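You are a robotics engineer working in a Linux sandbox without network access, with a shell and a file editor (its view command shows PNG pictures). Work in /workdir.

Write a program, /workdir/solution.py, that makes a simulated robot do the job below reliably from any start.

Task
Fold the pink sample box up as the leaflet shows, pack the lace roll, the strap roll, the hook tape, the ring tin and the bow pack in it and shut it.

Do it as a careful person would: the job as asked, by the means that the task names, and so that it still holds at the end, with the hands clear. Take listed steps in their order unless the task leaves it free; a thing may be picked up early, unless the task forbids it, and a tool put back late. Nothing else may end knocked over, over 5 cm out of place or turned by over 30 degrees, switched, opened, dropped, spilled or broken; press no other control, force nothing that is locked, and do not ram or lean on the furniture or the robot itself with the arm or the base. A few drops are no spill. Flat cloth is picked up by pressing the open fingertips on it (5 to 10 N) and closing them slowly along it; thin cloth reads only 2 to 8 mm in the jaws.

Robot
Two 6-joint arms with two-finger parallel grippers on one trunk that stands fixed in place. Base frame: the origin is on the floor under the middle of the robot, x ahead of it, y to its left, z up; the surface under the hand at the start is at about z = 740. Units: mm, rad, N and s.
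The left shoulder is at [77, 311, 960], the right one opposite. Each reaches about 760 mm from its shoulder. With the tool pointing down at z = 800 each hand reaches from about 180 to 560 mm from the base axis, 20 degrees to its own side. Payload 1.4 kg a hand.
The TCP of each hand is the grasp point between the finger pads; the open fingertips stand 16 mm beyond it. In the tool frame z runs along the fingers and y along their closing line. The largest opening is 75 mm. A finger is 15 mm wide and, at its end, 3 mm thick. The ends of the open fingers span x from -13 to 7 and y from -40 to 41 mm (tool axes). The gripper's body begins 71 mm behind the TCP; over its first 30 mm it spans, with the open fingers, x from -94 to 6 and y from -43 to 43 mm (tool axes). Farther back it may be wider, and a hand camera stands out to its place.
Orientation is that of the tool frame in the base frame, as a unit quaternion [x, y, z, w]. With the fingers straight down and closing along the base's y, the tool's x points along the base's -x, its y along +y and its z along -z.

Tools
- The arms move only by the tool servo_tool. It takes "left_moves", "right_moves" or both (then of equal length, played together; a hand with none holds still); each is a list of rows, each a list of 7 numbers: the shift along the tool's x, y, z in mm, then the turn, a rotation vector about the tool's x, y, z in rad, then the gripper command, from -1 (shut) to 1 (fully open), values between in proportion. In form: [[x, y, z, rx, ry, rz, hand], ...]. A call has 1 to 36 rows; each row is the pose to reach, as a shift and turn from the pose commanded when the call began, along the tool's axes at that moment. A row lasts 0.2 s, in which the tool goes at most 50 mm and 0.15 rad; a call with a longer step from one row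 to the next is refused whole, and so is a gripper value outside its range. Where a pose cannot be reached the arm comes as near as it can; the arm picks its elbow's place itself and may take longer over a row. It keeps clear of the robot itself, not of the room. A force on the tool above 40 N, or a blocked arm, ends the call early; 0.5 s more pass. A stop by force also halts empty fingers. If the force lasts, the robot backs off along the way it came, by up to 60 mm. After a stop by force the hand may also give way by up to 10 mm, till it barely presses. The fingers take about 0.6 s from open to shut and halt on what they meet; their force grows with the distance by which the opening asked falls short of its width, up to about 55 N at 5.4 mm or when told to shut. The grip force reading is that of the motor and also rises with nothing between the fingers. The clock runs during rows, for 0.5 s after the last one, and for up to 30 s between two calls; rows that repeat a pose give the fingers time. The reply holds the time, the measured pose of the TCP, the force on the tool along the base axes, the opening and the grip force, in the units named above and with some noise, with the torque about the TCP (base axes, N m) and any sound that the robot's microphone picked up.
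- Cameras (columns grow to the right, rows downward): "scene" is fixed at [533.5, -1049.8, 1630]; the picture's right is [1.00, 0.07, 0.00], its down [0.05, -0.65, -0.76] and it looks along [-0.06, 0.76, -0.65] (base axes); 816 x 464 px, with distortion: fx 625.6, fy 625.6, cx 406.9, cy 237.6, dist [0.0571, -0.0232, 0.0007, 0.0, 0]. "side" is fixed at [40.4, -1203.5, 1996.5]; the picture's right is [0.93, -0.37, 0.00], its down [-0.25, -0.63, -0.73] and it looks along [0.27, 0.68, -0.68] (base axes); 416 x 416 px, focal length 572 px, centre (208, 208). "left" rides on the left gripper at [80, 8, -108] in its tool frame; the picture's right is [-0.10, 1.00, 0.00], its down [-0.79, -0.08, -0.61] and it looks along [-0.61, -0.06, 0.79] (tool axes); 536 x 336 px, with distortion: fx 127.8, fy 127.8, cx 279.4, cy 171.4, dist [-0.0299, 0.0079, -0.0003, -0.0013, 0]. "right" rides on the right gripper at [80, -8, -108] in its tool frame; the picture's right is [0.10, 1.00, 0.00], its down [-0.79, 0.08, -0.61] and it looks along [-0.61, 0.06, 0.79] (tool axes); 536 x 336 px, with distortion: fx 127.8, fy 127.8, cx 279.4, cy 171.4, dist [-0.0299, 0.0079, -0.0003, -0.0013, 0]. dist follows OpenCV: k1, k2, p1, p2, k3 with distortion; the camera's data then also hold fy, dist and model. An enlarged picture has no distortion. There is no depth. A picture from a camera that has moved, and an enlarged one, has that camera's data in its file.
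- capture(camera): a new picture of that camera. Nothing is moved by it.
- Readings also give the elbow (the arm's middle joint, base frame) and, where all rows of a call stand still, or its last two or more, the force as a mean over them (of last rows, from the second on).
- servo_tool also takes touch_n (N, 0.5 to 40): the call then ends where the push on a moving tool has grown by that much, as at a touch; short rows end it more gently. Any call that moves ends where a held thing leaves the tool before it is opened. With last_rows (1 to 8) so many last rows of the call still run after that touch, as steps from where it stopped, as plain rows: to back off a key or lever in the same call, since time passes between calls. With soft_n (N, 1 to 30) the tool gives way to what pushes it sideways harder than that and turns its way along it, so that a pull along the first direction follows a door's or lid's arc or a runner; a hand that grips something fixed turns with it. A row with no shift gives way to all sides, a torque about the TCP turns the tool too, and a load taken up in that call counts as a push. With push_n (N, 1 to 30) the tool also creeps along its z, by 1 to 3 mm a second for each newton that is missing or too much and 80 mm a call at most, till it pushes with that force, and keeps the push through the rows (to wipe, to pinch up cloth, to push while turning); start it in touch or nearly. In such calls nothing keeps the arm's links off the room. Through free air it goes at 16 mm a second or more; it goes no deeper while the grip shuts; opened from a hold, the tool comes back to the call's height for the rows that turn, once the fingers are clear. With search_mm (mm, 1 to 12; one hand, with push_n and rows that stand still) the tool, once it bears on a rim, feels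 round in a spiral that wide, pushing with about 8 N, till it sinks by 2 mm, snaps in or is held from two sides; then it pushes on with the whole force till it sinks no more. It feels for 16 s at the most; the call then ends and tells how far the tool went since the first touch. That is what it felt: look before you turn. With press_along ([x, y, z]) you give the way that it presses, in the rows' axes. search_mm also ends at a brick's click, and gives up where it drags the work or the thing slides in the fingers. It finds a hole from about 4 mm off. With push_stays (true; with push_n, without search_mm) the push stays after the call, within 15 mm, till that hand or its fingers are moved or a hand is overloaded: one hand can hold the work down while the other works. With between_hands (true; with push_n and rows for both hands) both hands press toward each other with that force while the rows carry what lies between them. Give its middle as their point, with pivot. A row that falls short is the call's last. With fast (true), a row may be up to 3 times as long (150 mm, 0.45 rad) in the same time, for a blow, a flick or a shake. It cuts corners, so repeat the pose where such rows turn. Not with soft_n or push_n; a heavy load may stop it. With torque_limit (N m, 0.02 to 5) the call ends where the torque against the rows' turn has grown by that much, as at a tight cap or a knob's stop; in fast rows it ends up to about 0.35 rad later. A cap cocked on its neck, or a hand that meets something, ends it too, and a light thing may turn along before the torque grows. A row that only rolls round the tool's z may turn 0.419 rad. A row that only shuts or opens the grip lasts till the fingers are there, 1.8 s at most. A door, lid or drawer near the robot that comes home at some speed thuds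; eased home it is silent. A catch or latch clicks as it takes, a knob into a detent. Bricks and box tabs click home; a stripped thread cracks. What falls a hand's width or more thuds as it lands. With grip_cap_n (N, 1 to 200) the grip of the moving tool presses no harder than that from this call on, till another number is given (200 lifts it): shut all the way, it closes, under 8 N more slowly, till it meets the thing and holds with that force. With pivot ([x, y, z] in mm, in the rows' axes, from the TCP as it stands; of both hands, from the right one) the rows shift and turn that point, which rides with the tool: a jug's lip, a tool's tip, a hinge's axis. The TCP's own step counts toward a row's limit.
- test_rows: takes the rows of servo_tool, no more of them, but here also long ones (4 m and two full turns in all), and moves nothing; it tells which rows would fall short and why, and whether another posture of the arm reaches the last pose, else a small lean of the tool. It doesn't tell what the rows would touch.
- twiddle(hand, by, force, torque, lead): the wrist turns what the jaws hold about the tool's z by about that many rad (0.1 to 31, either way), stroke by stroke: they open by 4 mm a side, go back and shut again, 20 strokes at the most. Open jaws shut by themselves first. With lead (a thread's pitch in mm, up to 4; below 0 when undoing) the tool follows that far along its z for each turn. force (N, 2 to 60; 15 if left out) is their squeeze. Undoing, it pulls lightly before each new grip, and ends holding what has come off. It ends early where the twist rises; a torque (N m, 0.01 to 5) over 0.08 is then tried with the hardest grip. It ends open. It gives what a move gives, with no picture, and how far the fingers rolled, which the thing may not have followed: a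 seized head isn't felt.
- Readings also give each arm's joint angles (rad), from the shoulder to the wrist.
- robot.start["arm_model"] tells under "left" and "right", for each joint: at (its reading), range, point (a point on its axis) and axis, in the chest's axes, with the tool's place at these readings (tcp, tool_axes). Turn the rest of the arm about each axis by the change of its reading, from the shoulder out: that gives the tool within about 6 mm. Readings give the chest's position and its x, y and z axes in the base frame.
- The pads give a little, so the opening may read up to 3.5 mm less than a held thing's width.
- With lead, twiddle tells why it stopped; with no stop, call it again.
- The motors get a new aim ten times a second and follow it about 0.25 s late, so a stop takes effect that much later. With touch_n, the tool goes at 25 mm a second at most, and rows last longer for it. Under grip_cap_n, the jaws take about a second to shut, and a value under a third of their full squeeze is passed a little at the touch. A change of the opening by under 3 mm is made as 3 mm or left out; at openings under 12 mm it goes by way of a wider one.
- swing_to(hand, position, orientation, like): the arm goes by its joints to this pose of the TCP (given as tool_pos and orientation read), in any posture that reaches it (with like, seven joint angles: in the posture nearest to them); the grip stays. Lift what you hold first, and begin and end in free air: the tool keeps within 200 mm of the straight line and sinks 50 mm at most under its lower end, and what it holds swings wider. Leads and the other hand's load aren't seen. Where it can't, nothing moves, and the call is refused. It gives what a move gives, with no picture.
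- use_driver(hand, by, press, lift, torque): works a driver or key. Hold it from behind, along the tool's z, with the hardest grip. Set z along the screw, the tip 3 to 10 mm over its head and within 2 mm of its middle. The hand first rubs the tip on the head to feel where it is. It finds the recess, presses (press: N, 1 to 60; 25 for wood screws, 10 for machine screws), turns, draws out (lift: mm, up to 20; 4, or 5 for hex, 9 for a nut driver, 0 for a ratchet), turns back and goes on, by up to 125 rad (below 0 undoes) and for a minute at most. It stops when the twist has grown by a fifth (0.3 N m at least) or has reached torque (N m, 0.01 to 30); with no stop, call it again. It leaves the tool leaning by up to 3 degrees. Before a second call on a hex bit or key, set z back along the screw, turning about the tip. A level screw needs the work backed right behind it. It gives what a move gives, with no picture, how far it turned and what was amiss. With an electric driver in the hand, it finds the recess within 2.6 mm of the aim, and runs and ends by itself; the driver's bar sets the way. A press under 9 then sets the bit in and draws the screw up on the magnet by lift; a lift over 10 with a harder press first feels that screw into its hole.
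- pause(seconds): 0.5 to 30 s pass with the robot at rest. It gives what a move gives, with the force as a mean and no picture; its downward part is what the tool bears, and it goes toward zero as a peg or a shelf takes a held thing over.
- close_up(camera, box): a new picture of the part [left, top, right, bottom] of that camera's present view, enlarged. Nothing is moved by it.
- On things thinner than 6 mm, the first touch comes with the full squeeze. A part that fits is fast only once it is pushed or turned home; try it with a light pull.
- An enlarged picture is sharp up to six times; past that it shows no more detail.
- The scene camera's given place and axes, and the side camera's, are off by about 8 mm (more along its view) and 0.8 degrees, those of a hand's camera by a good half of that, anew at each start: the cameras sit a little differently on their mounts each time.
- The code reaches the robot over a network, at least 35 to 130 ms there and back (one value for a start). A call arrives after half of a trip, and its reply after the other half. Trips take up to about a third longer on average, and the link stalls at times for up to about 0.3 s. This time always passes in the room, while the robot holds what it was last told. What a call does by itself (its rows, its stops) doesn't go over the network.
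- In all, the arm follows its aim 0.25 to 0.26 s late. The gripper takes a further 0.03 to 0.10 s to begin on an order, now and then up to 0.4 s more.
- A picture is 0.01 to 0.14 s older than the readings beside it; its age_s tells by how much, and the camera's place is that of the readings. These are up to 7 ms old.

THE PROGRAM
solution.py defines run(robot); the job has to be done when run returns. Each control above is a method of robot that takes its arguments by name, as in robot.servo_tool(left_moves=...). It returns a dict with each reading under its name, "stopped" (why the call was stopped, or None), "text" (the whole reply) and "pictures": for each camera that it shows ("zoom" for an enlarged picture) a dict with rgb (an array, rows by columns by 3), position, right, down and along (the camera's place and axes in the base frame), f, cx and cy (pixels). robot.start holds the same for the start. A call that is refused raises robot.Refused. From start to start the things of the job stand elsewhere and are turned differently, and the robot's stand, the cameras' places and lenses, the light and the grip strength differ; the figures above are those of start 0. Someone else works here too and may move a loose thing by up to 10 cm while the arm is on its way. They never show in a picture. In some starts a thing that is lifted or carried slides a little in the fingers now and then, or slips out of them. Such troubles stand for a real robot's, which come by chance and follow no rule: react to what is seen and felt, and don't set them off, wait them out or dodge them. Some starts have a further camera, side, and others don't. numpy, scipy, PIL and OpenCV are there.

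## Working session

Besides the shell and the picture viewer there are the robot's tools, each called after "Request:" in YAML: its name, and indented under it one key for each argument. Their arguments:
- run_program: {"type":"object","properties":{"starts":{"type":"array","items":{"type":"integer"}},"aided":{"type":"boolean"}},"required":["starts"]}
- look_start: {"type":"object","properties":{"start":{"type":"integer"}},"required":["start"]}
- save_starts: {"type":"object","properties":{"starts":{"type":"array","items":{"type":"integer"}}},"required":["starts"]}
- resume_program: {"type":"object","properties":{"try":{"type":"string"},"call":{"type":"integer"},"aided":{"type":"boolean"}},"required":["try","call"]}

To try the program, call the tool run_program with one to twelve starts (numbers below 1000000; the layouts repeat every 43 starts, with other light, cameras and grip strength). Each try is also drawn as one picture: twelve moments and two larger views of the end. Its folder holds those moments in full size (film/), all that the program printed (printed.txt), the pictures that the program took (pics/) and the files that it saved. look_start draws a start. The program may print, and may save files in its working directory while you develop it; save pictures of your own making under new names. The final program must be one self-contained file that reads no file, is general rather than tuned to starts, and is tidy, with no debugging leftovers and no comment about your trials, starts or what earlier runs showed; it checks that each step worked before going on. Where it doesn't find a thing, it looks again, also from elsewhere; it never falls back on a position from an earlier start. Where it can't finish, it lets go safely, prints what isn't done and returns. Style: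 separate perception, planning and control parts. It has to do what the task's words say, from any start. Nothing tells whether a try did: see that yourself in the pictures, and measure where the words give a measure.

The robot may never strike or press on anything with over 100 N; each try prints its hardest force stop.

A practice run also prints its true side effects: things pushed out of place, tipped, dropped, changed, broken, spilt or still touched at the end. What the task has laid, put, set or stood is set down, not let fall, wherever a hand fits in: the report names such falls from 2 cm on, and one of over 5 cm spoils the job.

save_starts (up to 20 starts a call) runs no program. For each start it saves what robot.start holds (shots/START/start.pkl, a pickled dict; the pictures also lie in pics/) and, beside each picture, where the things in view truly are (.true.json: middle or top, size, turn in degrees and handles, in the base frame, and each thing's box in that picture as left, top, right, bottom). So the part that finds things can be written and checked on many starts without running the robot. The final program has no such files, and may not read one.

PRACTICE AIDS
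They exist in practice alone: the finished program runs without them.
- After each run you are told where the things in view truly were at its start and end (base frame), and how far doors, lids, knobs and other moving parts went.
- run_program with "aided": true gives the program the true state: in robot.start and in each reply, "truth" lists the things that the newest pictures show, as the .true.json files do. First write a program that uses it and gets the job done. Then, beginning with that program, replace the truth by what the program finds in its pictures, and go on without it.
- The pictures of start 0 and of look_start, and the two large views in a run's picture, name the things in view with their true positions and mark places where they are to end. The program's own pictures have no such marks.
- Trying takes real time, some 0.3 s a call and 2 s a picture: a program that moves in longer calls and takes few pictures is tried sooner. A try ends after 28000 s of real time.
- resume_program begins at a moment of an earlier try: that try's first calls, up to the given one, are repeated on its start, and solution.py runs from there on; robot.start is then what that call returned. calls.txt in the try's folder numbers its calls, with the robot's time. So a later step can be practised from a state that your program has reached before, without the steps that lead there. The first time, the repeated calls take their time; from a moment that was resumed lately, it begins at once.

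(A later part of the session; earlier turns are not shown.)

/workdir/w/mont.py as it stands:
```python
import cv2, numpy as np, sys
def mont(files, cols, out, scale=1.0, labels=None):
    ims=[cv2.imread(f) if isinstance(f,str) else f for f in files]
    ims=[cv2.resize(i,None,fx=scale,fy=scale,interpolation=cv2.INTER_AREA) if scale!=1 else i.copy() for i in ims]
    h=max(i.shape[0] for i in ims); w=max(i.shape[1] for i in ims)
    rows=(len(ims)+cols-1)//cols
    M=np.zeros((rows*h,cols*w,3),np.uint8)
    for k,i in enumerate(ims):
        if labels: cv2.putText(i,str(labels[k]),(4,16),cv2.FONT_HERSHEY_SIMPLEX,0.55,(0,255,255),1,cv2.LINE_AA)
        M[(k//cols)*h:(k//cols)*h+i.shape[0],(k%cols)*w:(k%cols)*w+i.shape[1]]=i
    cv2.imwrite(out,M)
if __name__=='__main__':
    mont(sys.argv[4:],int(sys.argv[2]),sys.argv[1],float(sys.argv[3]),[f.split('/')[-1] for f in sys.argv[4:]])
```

```bash
cd /workdir; cat src/d_control.py src/t_truth.py
```

```text
# ---------------------------------------------------------------------------
# Control: soft arms brought to true poses, with set forces
# ---------------------------------------------------------------------------

class Aim:
    """A true tool pose; the force that the point `tip` is to exert there; the opening to ask for."""

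    def __init__(self, tool, width=None, force=None, tip=TIP):
        self.tool, self.width, self.force, self.tip = tool, width, force, np.asarray(tip, float)


def aim_tip(axes, point, width=None, force=None, tip=TIP):
    return Aim(pose(axes, point - axes @ tip), width, force, tip)


def shifted_aim(aim, shift):
    return Aim(shifted(aim.tool, shift), aim.width, None, aim.tip)


class Arm:
    def __init__(self, side, start):
        self.side, self.sign = side, 1 if side == "left" else -1
        self.kin = Kinematics(start, side)
        self.mount, self.offsets, self.flex = np.eye(4), np.zeros(6), LINK_FLEX.copy()
        self.bias = np.zeros(6)
        self.read(start)
        self.resync()
        self.opening = min(75.0, self.width)

    def read(self, reply):
        key = self.side + "_"
        if key + "tool_pos" in reply:
            self.reading = pose(Rotation.from_quat(reply[key + "orientation"]).as_matrix(), reply[key + "tool_pos"])
            self.q = self.kin.solve(self.reading)[0]
            self.force = np.array(reply.get(key + "mean force", reply[key + "ft_force"]))
            self.width, self.squeeze = reply[key + "width"], reply[key + "finger_force"]

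    def resync(self):
        """After a stop the robot's commanded pose is the measured one."""
        self.commanded, self.wanted, self.passed = self.reading.copy(), self.q.copy(), self.q.copy()
        self.load, self.play = np.zeros(6), np.zeros(6)
        self.aim = Aim(self.true())

    def pose_at(self, q, load=0):
        """Where the tool truly is at these joint readings."""
        return self.mount @ self.kin.forward(q + self.offsets + self.flex * (self.kin.gravity(q) - load))

    def true(self):
        return self.pose_at(self.q, self.load)

    def joints(self, tool):
        """The joint readings at which the tool truly has this pose, and their margin."""
        q, margin = self.kin.solve(inverse(self.mount) @ tool)
        q = q - self.offsets
        q = q - self.flex * self.kin.gravity(q)
        return q, min(margin, self.kin.margin(q))

    def order(self, aim):
        """For an aim: the joints at rest there, the joints to command, and the torques of its force."""
        q = self.joints(aim.tool)[0]
        torques = np.zeros(6)
        if aim.force is not None:
            T, points, axes = self.kin.chain(q)
            torques = np.cross(axes, apply(T, aim.tip) - points) @ aim.force / 1000
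        return q, q + torques * (1 / STIFFNESS + self.flex), torques

    def row(self, q, opening):
        """The row for these joints, led through the backlash, and the pose that it commands."""
        self.play = np.clip(self.play + 2 * (q - self.passed), -BACKLASH, BACKLASH)
        self.passed = q
        T = self.kin.forward(q + self.play)
        step = inverse(self.commanded) @ T
        return [*map(float, step[:3, 3]), *map(float, rotvec(step[:3, :3])), float(np.clip(opening / 37.5 - 1, -1, 1))], T


class Rig:
    """Both arms of the robot."""

    def __init__(self, robot):
        self.robot = robot
        self.arms = Arm("left", robot.start), Arm("right", robot.start)
        self.heard = ""

    def other(self, arm):
        return self.arms[arm is self.arms[0]]

    def call(self, name, **arguments):
        reply = getattr(self.robot, name)(**arguments)
        for arm in self.arms:
            arm.read(reply)
        self.note(name, reply)
        return reply

    def note(self, name, reply):
        pass

    def move(self, paths, step=30, turn=0.12, hold=0, swing=False, **options):
        """Lead arms through aims, straight or (swing) by their joints. False if it ended early."""
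        step, turn = min(step, 38), min(turn, 0.125)
        tracks = {arm: [(arm.wanted, arm.opening)] for arm in paths}
        for aims in zip(*paths.values()):
            legs = {}
            for arm, aim in zip(paths, aims):
                start, opening = tracks[arm][-1]
                end = start
                if aim.tool is not None:
                    arm.goal, end, arm.load = arm.order(aim)
                    end, arm.aim = end + arm.bias, aim
                legs[arm] = start, end, opening if aim.width is None else aim.width
            count = max(self.rows_needed(arm, *legs[arm][:2], step, turn, swing) for arm in paths)
            for arm, (start, end, opening) in legs.items():
                tracks[arm] += [(q, opening) for q in self.leg(arm, start, end, count, swing)]
        tracks = {arm: track[1:] + track[-1:] * hold for arm, track in tracks.items()}
        for first in range(0, len(next(iter(tracks.values()))), 36):
            rows = {arm: [arm.row(*point) for point in track[first:first + 36]] for arm, track in tracks.items()}
            reply = self.call("servo_tool", **{arm.side + "_moves": [r[0] for r in rows[arm]] for arm in paths}, **options)
            for arm in paths:
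                arm.commanded = rows[arm][-1][1]
                arm.wanted, arm.opening = tracks[arm][first + len(rows[arm]) - 1]
            if reply["stopped"] or "out of reach" in reply["text"]:
                for arm in paths:
                    arm.resync()
                return False
        return True

    @staticmethod
    def leg(arm, start, end, count, swing):
        shares = np.arange(1, count) / count
        if swing:
            return [start + t * (end - start) for t in shares] + [end]
        A, B = arm.kin.forward(start), arm.kin.forward(end)
        return [arm.kin.solve(between(A, B, t))[0] for t in shares] + [end]

    def rows_needed(self, arm, start, end, step, turn, swing):
        probes = 6 if swing else 1
        poses = [arm.kin.forward(q) for q in [start] + self.leg(arm, start, end, probes, swing)]
        strides = [inverse(A) @ B for A, B in zip(poses, poses[1:])]
        need = max(max(np.linalg.norm(D[:3, 3]) / step, np.linalg.norm(rotvec(D[:3, :3])) / turn) for D in strides)
        return max(1, int(np.ceil(need * probes)))

    def settle(self, arm, tolerance=0.8):
        """In free air: trim the command until the tool rests on its aim."""
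        for _ in range(3):
            miss = inverse(arm.aim.tool) @ arm.true()
            if np.linalg.norm(miss[:3, 3]) + 50 * np.linalg.norm(rotvec(miss[:3, :3])) < tolerance:
                return
            arm.bias = np.clip(arm.bias + 0.7 * (arm.goal - arm.q), -0.04, 0.04)
            self.move({arm: [Aim(arm.aim.tool, tip=arm.aim.tip)]}, hold=2)

    def grip(self, arm, width, hold=0, **options):
        return self.move({arm: [Aim(None, width)]}, hold=hold, **options)

    def wait(self, seconds):
        self.call("pause", seconds=seconds)


# ---- practice scaffolding ----
np.set_printoptions(precision=2, suppress=True, linewidth=200)
ITEMS = {"lace roll": (27, 24), "strap roll": (26, 18), "hook tape": (24, 28), "ring tin": (23.5, 20), "bow pack": (36, 22)}


class Room:
    def __init__(self):
        self.height = 740.0
        self.items = {}
        self.foot = 665

    def gap(self, balls, spare=None):
        least = np.min(self.foot + 0.3 * (balls[:, 2] - self.height) - balls[:, 0] - balls[:, 3]
                       + np.maximum(0, np.abs(balls[:, 1] - 50) - 200))
        for name, p in self.items.items():
            if name != spare:
                r, h = ITEMS[name]
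                d = np.hypot(np.maximum(0, np.hypot(*(balls[:, :2] - p[:2]).T) - r), np.maximum(0, balls[:, 2] - self.height - h))
                least = min(least, np.min(d - balls[:, 3]))
        return least


def project(c, P):
    P = np.asarray(P, float); sh = P.shape[:-1]; P = P.reshape(-1, 3) - np.array(c['position'])
    z = P @ np.array(c['along']); x = P @ np.array(c['right']) / z; y = P @ np.array(c['down']) / z
    if c.get('dist') is not None:
        k1, k2, p1, p2, k3 = c['dist']; r2 = x * x + y * y; g = 1 + k1 * r2 + k2 * r2 ** 2 + k3 * r2 ** 3
        x, y = x * g + 2 * p1 * x * y + p2 * (r2 + 2 * x * x), y * g + p1 * (r2 + 2 * y * y) + 2 * p2 * x * y
    return np.stack([c['f'] * x + c['cx'], c.get('fy', c['f']) * y + c['cy']], -1).reshape(sh + (2,))


def short(k): return ''.join(w[0] for w in k.split()) if ' ' in k else k


class TruthRig(Rig):
    def __init__(self, robot):
        self.truth = {}; self.n = 0
        super().__init__(robot)
        self.note('start', robot.start); self.n = 0
        L, R = self.arms
        R.offsets = np.radians([-0.61, 0.1, -0.69, -3.54, -2.57, -1.31]); R.mount = twist(np.r_[np.radians([-0.09, -1.06, 0.12]), 2.15, -5.32, -1.5]); R.flex = np.radians([0, 0.06, 0.14, 0.57, 1.36, 0])
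        L.offsets = np.radians([-0.44, -0.2, -0.05, 1.4, 0.69, 0.19]); L.mount = twist(np.r_[np.radians([0.16, -0.74, -0.27]), 18.77, 0.48, -2.77]); L.flex = np.radians([0, 0.04, 0.17, 0.84, 1.01, 0])
        L.resync(); R.resync()

    def note(self, name, r):
        self.n += 1
        for t in r.get('truth', []): self.truth[t['name'].replace('pink sample box ', '')] = t
        if name in ('servo_tool', 'pause'):
            extra = [l for l in r['text'].split('\n') if not l.startswith(('left_', 'right_', 'time_s', 'chest', 'stops so', 'left joints', 'right joints'))]
            if extra: print('NOTE', self.n, extra)


class TruthEyes:
    def __init__(self, rig):
        self.rig = rig; self.room = Room(); self.cam = pickle.loads(CAM0); self.carton = None; self.refresh()

    def refresh(self):
        T = self.rig.truth
        if 'pink sample box' not in T: return
        b = T['pink sample box']
        self.carton = Carton(pose(rot(Z * b['yaw'] * DEG), b['centre'][:2] + [740]), {k: t['now'] for k, t in T.items() if 'now' in t})
        self.room.items = {k: np.array(T[k]['centre']) for k in ITEMS if k in T}

    def zoom(self, P, half, cam='scene'):
        c = self.cam[cam]; u, v = project(c, P); h = half * c['f'] / np.linalg.norm(np.array(P) - c['position']); H, W = c['shape']
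        self.rig.call('close_up', camera=cam, box=[int(v) for v in [max(0, u - h), max(0, v - h), min(W, u + h), min(H, v + h)]])

    def look(self, tag='', arm=None, cam='scene', half=190):
        P = apply(self.carton.place, [0, getattr(self, 'focus', 0), 30]) if self.carton else [430, 50, 760]
        self.zoom(P, half, cam); self.refresh()
        if tag:
            b = self.rig.truth['pink sample box']; Bi = inverse(self.carton.place)
            s = '' if arm is None else '%s F%s w%.1f/%.0f' % (apply(Bi @ arm.true(), arm.aim.tip).round(), (Bi[:3, :3] @ arm.force).round(), arm.width, arm.squeeze)
            now = {short(k): round(v) for k, v in self.carton.folds.items()}; old = getattr(self, 'old', {})
            print(self.rig.n, tag, s, ' '.join('%s=%d' % (k, v) for k, v in now.items() if v != old.get(k, 0)), '| box', *map(int, b['centre']), int(b['yaw']), b['tilt'] or '')
            self.old = now
        return self.carton
```

```bash
cd /workdir; cat src/e_plan.py
```

```text
# ---------------------------------------------------------------------------
# Planning: hand poses for each fold, and the choice among them
# ---------------------------------------------------------------------------

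MAX_LEAD = 135          # how far a command may lie beyond the tool before the arm counts as blocked
FINGERS = len(finger_balls(0))


def trunk_gap(balls):
    """Distance of a hand from the trunk and the plate that carries the shoulders."""
    hand = balls[:-LINK_BALLS]
    return np.min(np.linalg.norm(np.maximum(np.abs(hand[:, :3] - [30, 0, 620]) - [120, 420, 305], 0), axis=1) - hand[:, 3])


def mutual_gap(first, second):
    apart = np.linalg.norm(first[:, None, :3] - second[None, :, :3], axis=2)
    return np.min(apart - first[:, None, 3] - second[None, :, 3])


def shortfall(value, enough, least):
    """0 from `enough` up, 1 at `least`, and steeply more below that."""
    lack = max(0.0, (enough - value) / (enough - least))
    return lack ** 2 + (10 * lack if lack > 1 else 0)


def arms_flaw(first, second):
    return 2 * shortfall(mutual_gap(first, second), 50, 12)


class Stage:
    """An aim, the box as it is at that moment, and the panels that the fingers may touch."""

    def __init__(self, aim, carton, touching=(), width=None):
        self.aim, self.carton, self.touching = aim, carton, touching
        self.width = aim.width if width is None else width


class Planner:
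    UNFIT = 10

    def __init__(self, room):
        self.room = room

    @staticmethod
    def envelopes(arm, aim):
        """The arm's guard envelope where it will be, and where it will be commanded to be."""
        return [arm_balls(arm.kin, q, GUARD_BALLS) for q in arm.order(aim)[:1 if aim.force is None else 2]]

    def envelope(self, arm, aim):
        return np.vstack(self.envelopes(arm, aim))

    def flaws(self, arm, stage, other=None, spare=None):
        aim = stage.aim
        margin = arm.joints(aim.tool)[1]
        if margin < 0:
            return {"reach": self.UNFIT * (2 - margin)}
        flaws = {"reach": shortfall(margin, 0.3, 0.02)}
        if aim.force is not None:
            rest, ordered, _ = arm.order(aim)
            lead = np.linalg.norm(arm.kin.forward(ordered)[:3, 3] - arm.kin.forward(rest)[:3, 3])
            flaws["lead"] = 1.5 * shortfall(-lead, -70, -MAX_LEAD) + shortfall(arm.kin.margin(ordered), 0.1, 0.01)
        balls = arm_balls(arm.kin, arm.kin.solve(aim.tool)[0], np.vstack([finger_balls(stage.width), HAND_BALLS]))
        fingers, body = balls[:FINGERS], balls[FINGERS:]
        flaws["card"] = max(shortfall(stage.carton.gap(body), 20, 2),
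                            shortfall(stage.carton.gap(fingers, stage.touching), 8, 1))
        flaws["table"] = shortfall(np.min(body[:, 2] - body[:, 3]) - self.room.height, 25, 6)
        flaws["room"] = shortfall(self.room.gap(balls, spare), 18, 3)
        envelopes = self.envelopes(arm, aim)
        flaws["trunk"] = shortfall(min(map(trunk_gap, envelopes)), 45, 15)
        if other is not None:
            flaws["arms"] = arms_flaw(np.vstack(envelopes), other)
        return flaws

    def cost(self, arm, stages, other=None, limit=np.inf, spare=None, ignore=()):
        worst = {}
        for stage in stages:
            for name, value in self.flaws(arm, stage, other, spare).items():
                if name not in ignore:
                    worst[name] = max(worst.get(name, 0), value)
            if sum(worst.values()) > limit:
                break
        self.worst = worst
        return sum(worst.values())

    def best(self, moves, carton, other=None, spare=None):
        """The cheapest of some moves (each has an arm, stages and a cost of its own), and its cost."""
        choice, least = None, np.inf
        for move in sorted(moves, key=lambda m: m.dislike):
            if move.dislike < least:
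                cost = move.dislike + self.cost(move.arm, move.stages(carton), other, least - move.dislike, spare)
                if cost < least:
                    choice, least = move, cost
        return choice, least

    def raised(self, arm, tool, height):
        """Joints within reach that have the fingertips about this high over the table, or higher."""
        lift = max(0, self.room.height + height - apply(tool, TIP)[2])
        return np.clip(arm.joints(shifted(tool, Z * lift))[0], arm.kin.range[:, 0] + 0.03, arm.kin.range[:, 1] - 0.03)

    def route(self, arm, start, goal, carton, other, clear=70):
        """Joint waypoints from over one pose to over another, clear of the box, the room and the other arm."""
        best, least = None, np.inf
        for height, style in itertools.product((clear + 15, clear + 60, 200, 270), range(4)):
            first, last = self.raised(arm, start, height), self.raised(arm, goal, height)
            drawn_in = [[np.r_[q[0], -0.1, 1.3, 1.2, np.pi / 2, q[5]] for q in (first, last)]]
            middle = ([[], [np.r_[first[:5], last[5]]], [np.r_[last[:5], first[5]]]] + drawn_in)[style]
            way = [first] + middle + [last]
            cost = height / 500 + 0.15 * style
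            samples = [a + t * (b - a) for a, b in zip(way, way[1:]) for t in np.linspace(0, 1, 3 + int(5 * np.abs(b - a).max()))]
            if cost < least:
                cost += self.cost(arm, [Stage(Aim(arm.pose_at(q)), carton, width=75) for q in samples], other, least - cost,
                                  ignore=("reach",))
                low = min(apply(arm.pose_at(q), TIP)[2] for q in samples) - self.room.height
                cost += shortfall(low, clear, clear - 25)
            if cost < least:
                best, least = way, cost
        return best, least


def crease_of(carton, name, along=0.0):
    """A point of a panel's crease, the way out from it while flat, and the way the panel then turns."""
    panel = PANELS[name]
    T = carton.frames()[panel.parent]
    middle = panel.crease + panel.axis * (panel.edge @ panel.axis + along)
    return apply(T, middle), T[:3, :3] @ panel.out, T[:3, 2]


class Straddle:
    """One hand across a crease: one finger stands on the parent panel, the other lifts the edge."""

    def __init__(self, arm, name, side, lean, along, press):
        self.arm, self.name, self.side, self.lean, self.along, self.press = arm, name, side, lean, along, press
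        self.depth = PANELS[name].depth
        self.dislike = abs(lean) / 60 + abs(along) / 300 + (22 - press) / 8

    def axes(self, out, tilt):
        return frame(out * sind(tilt) - Z * cosd(tilt), y=(out * cosd(tilt) + Z * sind(tilt)) * self.side) \
            @ rot(self.lean * DEG * Y)

    def stand(self, carton, tilt, inset, height, width, press=0, ask=None):
        """The inner fingertip `inset` inside the crease and `height` over the card."""
        crease, out, _ = crease_of(carton, self.name, self.along)
        axes = self.axes(out, tilt)
        tip = np.array([5 * np.clip(-10 * axes[2, 0], -1, 1), -self.side * width / 2, 16])
        return aim_tip(axes, crease - out * inset + Z * (CARD / 2 + height), ask, -Z * press if press else None, tip)

    def clasp(self, carton, angle, radius, press=0, ask=None):
        """The fingers flat on both faces of the panel, their tips `radius` from the crease."""
        crease, out, _ = crease_of(carton, self.name, self.along)
        point = crease + radius * (out * cosd(angle) + Z * sind(angle))
        return aim_tip(self.axes(out, angle - 90), point, ask, -Z * press if press else None)

    def inset(self, rest):
        return min(68 - self.depth * cosd(rest), 0.7 * self.depth)

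    def span(self, rest, tilt):
        """The opening at which the edge stays where it met the outer finger."""
        inset = self.inset(rest)
        rise = min(0.85, (max(0, self.depth * sind(rest) - 2) + inset * sind(tilt)) / self.depth)
        return self.depth * np.sqrt(1 - rise ** 2) + inset * cosd(tilt)

    def stages(self, carton):
        touch = (self.name, PANELS[self.name].parent)
        rest = carton.folds[self.name]
        return [Stage(self.stand(carton, -2, self.inset(rest), 0, 75, self.press), carton, touch, 75),
                Stage(self.stand(carton, 32, self.inset(rest), 0, 45, self.press), carton, touch, 45),
                Stage(self.clasp(carton, 137, 14, 5), carton, touch, 10)]

    @staticmethod
    def options(arms, name):
        reach = 25 if "wing" in name else 56
        return [Straddle(arm, name, side, lean, along * reach, press)
                for arm in arms for side in (1, -1) for lean in range(-30, 31, 6)
                for along in (-1, -0.5, 0, 0.5, 1) for press in (22, 19.5)]


class Draw:
    """A standing wall held between the fingers, from where the box is to another place."""

    def __init__(self, grip, place):
        self.arm, self.grip, self.place, self.dislike = grip.arm, grip, place, grip.dislike

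    def stages(self, carton):
        name = self.grip.name
        return [Stage(self.grip.clasp(c, carton.folds[name], 18), c, (name,), 30)
                for c in (carton, Carton(self.place, carton.folds))]


class Hold:
    """Fingertips pressed on a panel that lies on the table: both if the hand stands level, else shut."""

    def __init__(self, arm, spot, turn, lean, press, tilt=0):
        self.arm, self.spot, self.turn, self.lean, self.tilt, self.press = arm, spot, turn, lean, tilt, press
        self.width = 0 if tilt else 60
        self.dislike = np.hypot(lean, tilt) / 60 + 0.2 * bool(tilt)

    def aim(self, carton, height=0, press=0):
        axes = carton.place[:3, :3] @ frame(-Z, x=heading(self.turn * DEG)) @ rot([self.tilt * DEG, self.lean * DEG, 0])
        tip = np.array([5 * np.clip(-10 * axes[2, 0], -1, 1), -3 * np.sign(axes[2, 1]) * bool(self.tilt), 16])
        return aim_tip(axes, apply(carton.place, [*self.spot, CARD + height]), self.width, -Z * press if press else None, tip)

    def stages(self, carton):
        flat = [name for name in ("front wall", "wall top", "inner wall", "back wall", "lid") if abs(carton.folds[name]) < 10]
        return [Stage(self.aim(carton, 0, self.press), carton, ["base"] + flat)]

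    @staticmethod
    def options(arm, spots, press, tilts=(0,)):
        return [Hold(arm, spot, turn, lean, press, tilt) for spot in spots for turn in range(0, 360, 30)
                for lean in (-24, -12, 0, 12, 24) for tilt in tilts]


class RollOver:
    """The leading fingertip lifts the front strip by its edge, stands the wall up and rolls the rest in."""

    # inset from the crease, height, tilt, opening, push inward, push down, wall's fold, fold of the two top creases
    LIFT = [(-108, 0.5, -4, 0, 0, 0, 0, 0), (-104, 0, -4, 0, 0, 2, 0, 0), (-98, 0, -4, 0, 6, 1, 0, 0),
            (-96, 12, -8, 0, 6, -3, 4, 12), (-89, 32, -14, 0, 6, -2.5, 10, 24), (-75, 54, -20, 0, 6, -1, 24, 28),
            (-56, 70, -24, 0, 6, 1, 42, 28), (-32, 76, -24, 0, 6, 4, 56, 30), (-5, 76, -24, 0, 6.5, 4, 76, 32),
            (22, 72, -24, 0, 7, 5, 90, 45)]
    ROLL = [(28, 63, -20, 44, 3.5, 8, 90, 62), (33, 48, -16, 44, 2, 11, 90, 90), (32, 35, -12, 44, 1, 12, 90, 112),
            (26, 24, -6, 44, 0, 14, 90, 132)]

    def __init__(self, arm, side, lean, along):
        self.arm, self.grip = arm, Straddle(arm, "front wall", side, lean, along, 22)
        self.dislike = self.grip.dislike + abs(along) / 100

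    def aim(self, carton, step):
        inset, height, tilt, width, inward, down = step[:6]
        aim = self.grip.stand(carton, tilt, inset, height - CARD, width, ask=width)
        aim.force = inward * carton.place[:3, 1] - down * Z
        return aim

    def stages(self, carton, steps=None):
        touch = ("front wall", "wall top", "inner wall", "left front ear", "right front ear")
        return [Stage(self.aim(carton, step), carton.folded({"front wall": step[6], "wall top": step[7] / 2, "inner wall": step[7] / 2}), touch)
                for step in steps or self.LIFT[2::3] + self.LIFT[-1:]]

    @staticmethod
    def options(arm):
        return [RollOver(arm, side, lean, along) for side in (1, -1) for lean in range(-24, 25, 8) for along in (-20, 0, 20)]


class Roll:
    """An ear taken from above between the fingers and turned about its crease."""

    def __init__(self, arm, name, side, lean, first):
        self.arm, self.name, self.side, self.lean, self.first = arm, name, side, lean, first
        self.dislike = abs(lean) / 50 + first / 40

    def aim(self, carton, angle, height=0, ask=None):
        panel = PANELS[self.name]
        T = carton.folded({self.name: angle, panel.parent: 88 if angle > 30 else 94}).frames()[self.name]
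        up = X * np.sign(panel.edge[0])
        axes = frame(-up, x=panel.out * self.side) @ rot(self.lean * DEG * Y)
        point = panel.crease + up * 125 + panel.out * (28 + 6 * self.side)
        return aim_tip(T[:3, :3] @ axes, apply(T, point) + Z * height, ask)

    def stages(self, carton):
        touch = (self.name, PANELS[self.name].parent)
        return [Stage(self.aim(carton, a), carton.folded({self.name: a}), touch, 20) for a in (self.first, 138, 70)]

    @staticmethod
    def options(arm, name):
        return [Roll(arm, name, side, lean, first) for side in (1, -1) for lean in range(-24, 25, 8) for first in (0, 10, 20)]
```

```bash
cd /workdir; cat src/f_job.py
```

```text
# ---------------------------------------------------------------------------
# The job
# ---------------------------------------------------------------------------

class Job:
    def __init__(self, rig, eyes):
        self.rig, self.eyes, self.room = rig, eyes, eyes.room
        self.planner = Planner(self.room)

    @property
    def carton(self):
        return self.eyes.carton

    def choose(self, moves, what, other=None, spare=None):
        move, cost = self.planner.best(moves, self.carton, other, spare)
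        self.planner.cost(move.arm, move.stages(self.carton), other, spare=spare)
        print("plan", what, move.arm.side, {k: v for k, v in vars(move).items() if k not in ("arm", "way", "touching", "dislike", "name", "depth", "grip", "place")},
              {k: round(float(v), 1) for k, v in self.planner.worst.items() if v > 0.1})
        if cost > Planner.UNFIT:
            raise Trouble("no clear posture for the " + what)
        return move

    # -- moving about --

    def rise(self, arm, height=85):
        self.rig.move({arm: [Aim(arm.pose_at(self.planner.raised(arm, arm.aim.tool, height)))]}, step=30)

    def travel(self, arm, aim):
        """Up, across and down to an aim."""
        rig, other = self.rig, self.rig.other(arm)
        way, cost = self.planner.route(arm, arm.aim.tool, aim.tool, self.carton, self.planner.envelope(other, other.aim))
        if cost > 3: print("route", round(cost, 1), self.planner.worst)
        done = rig.move({arm: [Aim(arm.pose_at(way[0]))]}, step=30) if np.abs(way[0] - arm.q).max() > 0.03 else True
        done = done and rig.move({arm: [Aim(arm.pose_at(q), aim.width) for q in way[1:]]}, step=38, swing=True)
        if not (done and rig.move({arm: [aim]}, step=25, hold=1)):
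            raise Trouble("the %s arm did not get through" % arm.side)

    def park(self, arm):
        home = pose(frame(-Z, x=[-0.5, -0.8 * arm.sign, 0]), [230, 560 * arm.sign, 930])
        if np.linalg.norm(arm.aim.tool[:3, 3] - home[:3, 3]) > 30:
            arm.bias[:] = 0
            self.travel(arm, Aim(home))

    # -- folding with one hand --

    def stroke(self, grip, tilt, squeeze):
        """Pinch the panel's edge and tilt the hand about the standing finger. True if the jaws then lie flat on it."""
        rig, arm, carton, press = self.rig, grip.arm, self.carton, grip.press
        rest = carton.folds[grip.name]
        inset = grip.inset(rest)
        rig.move({arm: [grip.stand(carton, -3, inset, 9, 75, ask=75)]}, step=15, hold=1)
        rig.settle(arm)
        rig.move({arm: [grip.stand(carton, -3, inset, 0, 75), grip.stand(carton, -3, inset, 0, 75, press)]}, step=10, hold=1)
        rig.move({arm: [grip.stand(carton, -3, inset, 0, grip.span(rest, 0), press, ask=0)]}, hold=4, grip_cap_n=squeeze)
        slack = arm.width - grip.span(rest, 0)
        print('slack', round(slack, 1), end=' ')
        rig.move({arm: [grip.stand(carton, t, inset, 0, grip.span(rest, t) + slack, press) for t in np.linspace(0, tilt, 6)]},
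                 step=12, turn=0.08)
        self.eyes.look("tilt", arm)
        flush = inset * cosd(tilt) + 2
        if arm.width < grip.span(rest, tilt) + slack - 4:
            rig.move({arm: [grip.stand(carton, tilt, inset, 0, flush, press)]}, step=8, hold=3)
        if arm.width < flush + 7:
            rig.move({arm: [grip.clasp(carton, 90 + tilt, 14, 5)]}, step=15, hold=2)
            return True
        rig.move({arm: [grip.stand(carton, tilt, inset, 0, 75, press, ask=75)] * 3}, step=8)
        rig.move({arm: [grip.stand(carton, tilt, inset, 0, 75), grip.stand(carton, tilt - 4, inset, 8, 75),
                        grip.stand(carton, 0, inset, 12, 75)]}, step=22, turn=0.1)
        return False

    def fold_up(self, name, dwell=10, last=139):
        rig = self.rig
        grip = self.choose(Straddle.options(rig.arms, name), name)
        arm = grip.arm
        self.park(rig.other(arm))
        self.travel(arm, grip.stand(self.carton, -3, grip.inset(self.carton.folds[name]), 30, 75, ask=75))
        for attempt in range(5):
            rest = self.carton.folds[name]
            if self.stroke(grip, 26 if rest < 8 else 32, 11 if rest < 24 else 12):
                break
            self.eyes.look("free", arm)
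        else:
            raise Trouble("the %s would not come up" % name)
        carton = self.eyes.look("flush", arm)
        rig.move({arm: [grip.clasp(carton, 125, 14, 5, ask=0), grip.clasp(carton, last, 14, 5)]}, step=12, turn=0.1, hold=2, grip_cap_n=30)
        self.eyes.look("over", arm)
        rig.wait(dwell)
        rig.move({arm: [grip.clasp(carton, a, 14, p) for a, p in ((120, 4), (100, 2), (85, 0))]}, step=12, turn=0.1)
        rig.move({arm: [grip.clasp(carton, 85, 14, ask=25), grip.clasp(carton, 85, 14), grip.clasp(carton, 85, 70)]}, step=20)
        self.eyes.look("done", arm)

    def slide(self, place):
        """Take a standing wall between the fingers and draw the box to this place."""
        rig = self.rig
        walls = [name for name in ("right side", "left side") if self.carton.folds[name] > 60]
        draw = self.choose([Draw(Straddle(arm, name, side, lean, along, 22), place) for arm in rig.arms for name in walls
                            for side in (1, -1) for lean in range(-30, 31, 10) for along in (-30, 0, 30)], "slide")
        arm, grip, carton = draw.arm, draw.grip, self.carton
        angle = carton.folds[grip.name]
        self.park(rig.other(arm))
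        self.travel(arm, grip.clasp(carton, angle, 60, ask=30))
        rig.settle(arm, 1.5)
        rig.move({arm: [grip.clasp(carton, angle, 18)]}, step=15, hold=1)
        rig.grip(arm, 0, hold=3, grip_cap_n=20)
        rig.move({arm: [grip.clasp(Carton(place, carton.folds), angle, 18)]}, step=10, turn=0.06, hold=1)
        rig.grip(arm, 25, hold=2)
        self.rise(arm)
        self.eyes.look("slid", arm)

    # -- folding with two hands --

    def hold_down(self, hold):
        arm = hold.arm
        self.travel(arm, hold.aim(self.carton, 8))
        self.rig.settle(arm, 2)
        self.rig.move({arm: [hold.aim(self.carton), hold.aim(self.carton, 0, hold.press)]}, step=10, hold=1)

    def let_up(self, hold):
        self.rig.move({hold.arm: [hold.aim(self.carton), hold.aim(self.carton, 15)]}, step=18)

    def nearer_arm(self, direction):
        """The arm on the side of the box to which this direction of the box points."""
        return self.rig.arms[int((self.carton.place[:3, :3] @ direction)[1] < 0)]

    def pair(self, moves, holds, what):
        """A move for one hand and a hold for the other that keep clear of each other."""
        planner, carton = self.planner, self.carton
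        holds = sorted(((h.dislike + planner.cost(h.arm, h.stages(carton)), i, h) for i, h in enumerate(holds)))
        moves = sorted(((m.dislike + planner.cost(m.arm, m.stages(carton), limit=Planner.UNFIT), i, m) for i, m in enumerate(moves)))
        holds = [(c, h, planner.envelope(h.arm, h.stages(carton)[0].aim)) for c, _, h in holds if c < 4]
        best = (Planner.UNFIT, None, None)
        for cost, _, move in moves[:60]:
            if not holds or cost + holds[0][0] > best[0]:
                break
            swept = np.vstack([planner.envelope(move.arm, s.aim) for s in move.stages(carton)])
            for more, hold, balls in holds:
                if cost + more < best[0]:
                    total = cost + more + arms_flaw(swept, balls)
                    if total < best[0]:
                        best = total, move, hold
        if best[1] is None:
            raise Trouble("no clear postures for the " + what)
        for m in best[1:]:
            print("plan", what, round(best[0], 1), m.arm.side, {k: v for k, v in vars(m).items() if k not in ("arm", "way", "touching", "dislike")})
        return best

    def fold_ear(self, name, dwell=10):
        rig = self.rig
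        plans = []
        for arm in rig.arms:
            try:
                plans.append(self.pair(Roll.options(arm, name), Hold.options(rig.other(arm), [(x, y) for x in (-40, 40) for y in (-150, -110, -40, 40, 160, 240)], 12), name))
            except Trouble:
                pass
        _, roll, hold = min(plans, key=lambda plan: plan[0])
        arm = roll.arm
        self.park(arm)
        self.hold_down(hold)
        carton = self.eyes.look()
        self.travel(arm, roll.aim(carton, roll.first, 45, ask=40))
        rig.settle(arm, 1.5)
        rig.move({arm: [roll.aim(carton, roll.first)]}, step=15, hold=1)
        rig.grip(arm, 0, hold=3, grip_cap_n=20)
        self.eyes.look("grip", arm)
        rig.move({arm: [roll.aim(carton, angle) for angle in np.linspace(roll.first, 138, 8)]}, step=10, hold=2)
        self.eyes.look("in", arm)
        rig.wait(dwell)
        rig.move({arm: [roll.aim(carton, angle) for angle in (120, 100, 85)]}, step=12)
        rig.grip(arm, 20, hold=2)
        self.rise(arm)
        self.let_up(hold)
        self.rise(hold.arm)
        self.eyes.look("done", arm)

    def lock_front(self):
        rig = self.rig
        arm = self.nearer_arm(-Y)
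        spots = [(x, y) for x in (-20, 0, 20) for y in (20, 35)]
        _, roll, hold = self.pair(RollOver.options(arm), Hold.options(rig.other(arm), spots, 20, (-25, 0, 25)), "front wall")
        print(vars(roll.grip))
        self.park(arm)
        self.hold_down(hold)
        carton = self.eyes.look()
        self.travel(arm, shifted_aim(roll.aim(carton, roll.LIFT[0]), Z * 8))
        rig.settle(arm)
        for part in (roll.LIFT[:3], roll.LIFT[3:5], roll.LIFT[5:7], roll.LIFT[7:9], roll.LIFT[9:]):
            rig.move({arm: [roll.aim(carton, step) for step in part]}, step=8)
            self.eyes.look("lift", arm, "side", 130)
        rig.move({arm: [roll.aim(carton, roll.ROLL[0])]}, step=8)
        self.eyes.look("roll", arm, "side", 130)
        self.let_up(hold)
        self.park(hold.arm)
        self.eyes.look("roll", arm, half=130)
        for step in roll.ROLL[1:]:
            rig.move({arm: [roll.aim(carton, step)]}, step=8)
            self.eyes.look("roll", arm, half=130)
        for cap, step in ((15, (12, 20, 0, 20, 0, 12)), (35, (8, 18, 0, 11, 0, 8))):
            aim = roll.aim(carton, step)
            aim.width = 0
            rig.move({arm: [aim]}, step=8, hold=4, grip_cap_n=cap)
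            self.eyes.look("shut", arm, half=130)
        rig.move({arm: [roll.aim(carton, (8, 18, 0, 11, 0, 0))]}, step=15)
        rig.grip(arm, 30, hold=2)
        self.rise(arm)
        self.park(arm)
        self.eyes.look("done", arm, half=130)
```

Request:
resume_program:
  try: "031_start0"
  call: 197
  aided: true

```text
start 0: the program ran to its end; ended at 465 s after 68 calls; force stops 0; side effects: none; picture: runs/032_start0/film.png
truly, at the start (base frame, mm): pink sample box middle [466.0, 69.0, 741.0], turned -167.0 degrees; lace roll middle [466.0, 343.0, 752.0], turned 137.0 degrees; pink sample box inside top [467.0, 67.0, 743.0], turned -167.0 degrees; strap roll middle [613.0, 293.0, 749.0], turned 169.0 degrees; hook tape middle [696.0, -281.0, 754.0], turned 41.0 degrees; ring tin middle [546.0, -323.0, 750.0], turned -33.0 degrees; bow pack middle [530.0, -407.0, 751.0], turned -65.0 degrees; pink sample box right lid wing middle [400.0, -158.0, 741.0], turned to 0.0 degrees (shut 90.0, open 0.0); pink sample box right back ear middle [368.0, -60.0, 741.0], turned to 0.0 degrees (shut 90.0, open 0.0); pink sample box lid middle [511.0, -130.0, 741.0], turned to 0.0 degrees (shut 90.0, open 0.0); pink sample box lid flap middle [532.0, -222.0, 741.0], turned to 0.0 degrees (shut 90.0, open 0.0); pink sample box back wall middle [489.0, -33.0, 741.0], turned to -0.0 degrees (shut 90.0, open 0.0); pink sample box right side middle [345.0, 41.0, 741.0], turned to 0.0 degrees (shut 90.0, open 0.0); pink sample box inner wall middle [432.0, 220.0, 741.0], turned to 0.0 degrees (shut 90.0, open 0.0); pink sample box left lid wing middle [623.0, -107.0, 741.0], turned to 0.0 degrees (shut 90.0, open 0.0); pink sample box wall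 top middle [438.0, 196.0, 741.0], turned to -0.0 degrees (shut 90.0, open 0.0)
truly, at the end (base frame, mm): pink sample box middle [391.0, 22.0, 742.0], turned 179.0 degrees; lace roll middle [466.0, 343.0, 752.0], turned 137.0 degrees; pink sample box inside top [391.0, 21.0, 743.0], turned 179.0 degrees; strap roll middle [613.0, 293.0, 749.0], turned 169.0 degrees; hook tape middle [696.0, -281.0, 754.0], turned 41.0 degrees; ring tin middle [546.0, -323.0, 750.0], turned -33.0 degrees; bow pack middle [530.0, -407.0, 751.0], turned -65.0 degrees; pink sample box lid flap middle [386.0, -275.0, 742.0], turned to 0.0 degrees (shut 90.0, open 0.0); pink sample box right lid wing middle [273.0, -182.0, 742.0], turned to 0.0 degrees (shut 90.0, open 0.0)
truly, parts that move: pink sample box right lid wing turns from 90 (shut) to 0 (open) degrees: 0 at the start, 0 to 0 on the way, 0 at the end; pink sample box right back ear turns from 90 (shut) to 0 (open) degrees: 0 at the start, -0.9 to 135.8 on the way, 80.5 at the end; pink sample box lid turns from 90 (shut) to 0 (open) degrees: 0 at the start, 0 to 1.3 on the way, -0 at the end; pink sample box lid flap turns from 90 (shut) to 0 (open) degrees: 0 at the start, 0 to 0 on the way, 0 at the end; pink sample box back wall turns from 90 (shut) to 0 (open) degrees: -0 at the start, -1.5 to 0.4 on the way, -0 at the end; pink sample box right side turns from 90 (shut) to 0 (open) degrees: 0 at the start, 0 to 94 on the way, 82.4 at the end; pink sample box inner wall turns from 90 (shut) to 0 (open) degrees: 0 at the start, -0.1 to 0.2 on the way, 0.1 at the end; pink sample box left lid wing turns from 90 (shut) to 0 (open) degrees: 0 at the start, 0 to 0.1 on the way, 0.1 at the end
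plan left back ear 0.2 right {'name': 'left back ear', 'side': 1, 'lean': -8, 'first': 0}
plan left back ear 0.2 left {'spot': (40, -150), 'turn': 60, 'lean': 0, 'tilt': 0, 'press': 12, 'width': 60}
16 grip [-100.  111.   23.] F[-0. -0.  0.] w2.5/22 rs=82 rfe=82 rbe=81 ls=92 lfe=78 fw=-2 wt=1 lid=1 | box 390 17 742 180 
18 in [-81.  52.  25.] F[5. 4. 0.] w2.5/22 ls=88 lbe=137 fw=0 wt=0 bw=-1 | box 389 17 742 179 
25 done [-71.  82.  85.] F[ 0.  0. -1.] w20.6/0 ls=82 lbe=81 bw=0 | box 389 17 742 179 
plan front wall 1.5 left {'grip': <<run_path>.Straddle object at 0x7fea6b8e3950>}
plan front wall 1.5 right {'spot': (-20, 35), 'turn': 0, 'lean': 0, 'tilt': -25, 'press': 20, 'width': 0}
{'arm': <<run_path>.Arm object at 0x7fea6b2d0ec0>, 'name': 'front wall', 'side': 1, 'lean': 0, 'along': -20, 'press': 22, 'depth': np.float64(45.2), 'dislike': 0.06666666666666667}
37 lift [  19. -178.    1.] F[ 3. -8.  0.] w0.0/42 lid=0 | box 389 17 741 179 
39 lift [  20. -146.   44.] F[ 3. -2.  1.] w0.0/42  | box 389 17 741 179 
41 lift [  18. -115.   78.] F[ 1. -0. -1.] w0.0/42  | box 389 17 741 179 
43 lift [ 20. -66.  76.] F[ 5. -2.  1.] w0.0/42  | box 389 17 741 179 
45 lift [ 20. -40.  72.] F[ 6. -3.  0.] w0.0/42  | box 390 17 741 179 
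47 roll [ 28. -57.  47.] F[ 6. -2.  1.] w44.5/0  | box 390 17 741 179 
52 roll [ 27. -57.  47.] F[1. 1. 1.] w44.5/0  | box 389 17 742 179 
54 roll [ 29. -62.  23.] F[-0.  0. -0.] w44.5/0  | box 389 17 742 179 
56 roll [ 30. -67.  11.] F[-1.  1.  2.] w44.5/0  | box 389 17 742 179 
58 roll [ 29. -68.   6.] F[3. 1. 6.] w44.2/0  | box 389 17 742 179 
60 shut [ 29. -75.   5.] F[ 3. -1.  5.] w20.7/0 rbe=80 | box 390 20 742 179 
62 shut [ 29. -75.   5.] F[ 1. -1.  0.] w0.0/16  | box 391 22 742 179 
68 done [ 173. -536.  172.] F[-1. -1. -0.] w30.0/0  | box 391 22 742 179
```

```bash
cd /workdir; cat w/v.py; ls runs/032_start0/pics; python3 w/v.py 32 4 0.45
```

```text
import sys,glob,os; sys.path.insert(0,'/workdir/w')
from mont import *
# v.py run cols scale indices(python slice list)
r=sys.argv[1]; runs=sorted(glob.glob('/workdir/runs/*'))
d=runs[int(r)] if r.startswith('-') else glob.glob('/workdir/runs/%03d_*'%int(r))[0]
pat=os.environ.get('P','pics/*.png')
fs=[f for f in sorted(glob.glob(d+'/'+pat)) if not os.path.basename(f).startswith('000_') or 'P' in os.environ]
sel=[]
for a in sys.argv[4:] or [':']:
    sel+=eval('fs[%s]'%a) if ':' in a else [fs[int(a)]]
g=float(os.environ.get('G',1.3)); sc=float(sys.argv[3])
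ims=[np.clip(cv2.imread(f)*g,0,255).astype(np.uint8) for f in sel]
mont(ims,int(sys.argv[2]),'/workdir/w/m.png',sc,[os.path.basename(f)[:-4] for f in sel]); print(d,len(fs))
237_zoom.json
237_zoom.png
238_zoom.json
238_zoom.png
239_zoom.json
239_zoom.png
248_zoom.json
248_zoom.png
254_zoom.json
254_zoom.png
256_zoom.json
256_zoom.png
264_zoom.json
264_zoom.png
270_zoom.json
270_zoom.png
277_zoom.json
277_zoom.png
279_zoom.json
279_zoom.png
281_zoom.json
281_zoom.png
283_zoom.json
283_zoom.png
285_zoom.json
285_zoom.png
287_zoom.json
287_zoom.png
293_zoom.json
293_zoom.png
295_zoom.json
295_zoom.png
297_zoom.json
297_zoom.png
299_zoom.json
299_zoom.png
301_zoom.json
301_zoom.png
303_zoom.json
303_zoom.png
309_zoom.json
309_zoom.png
/workdir/runs/032_start0 21
```

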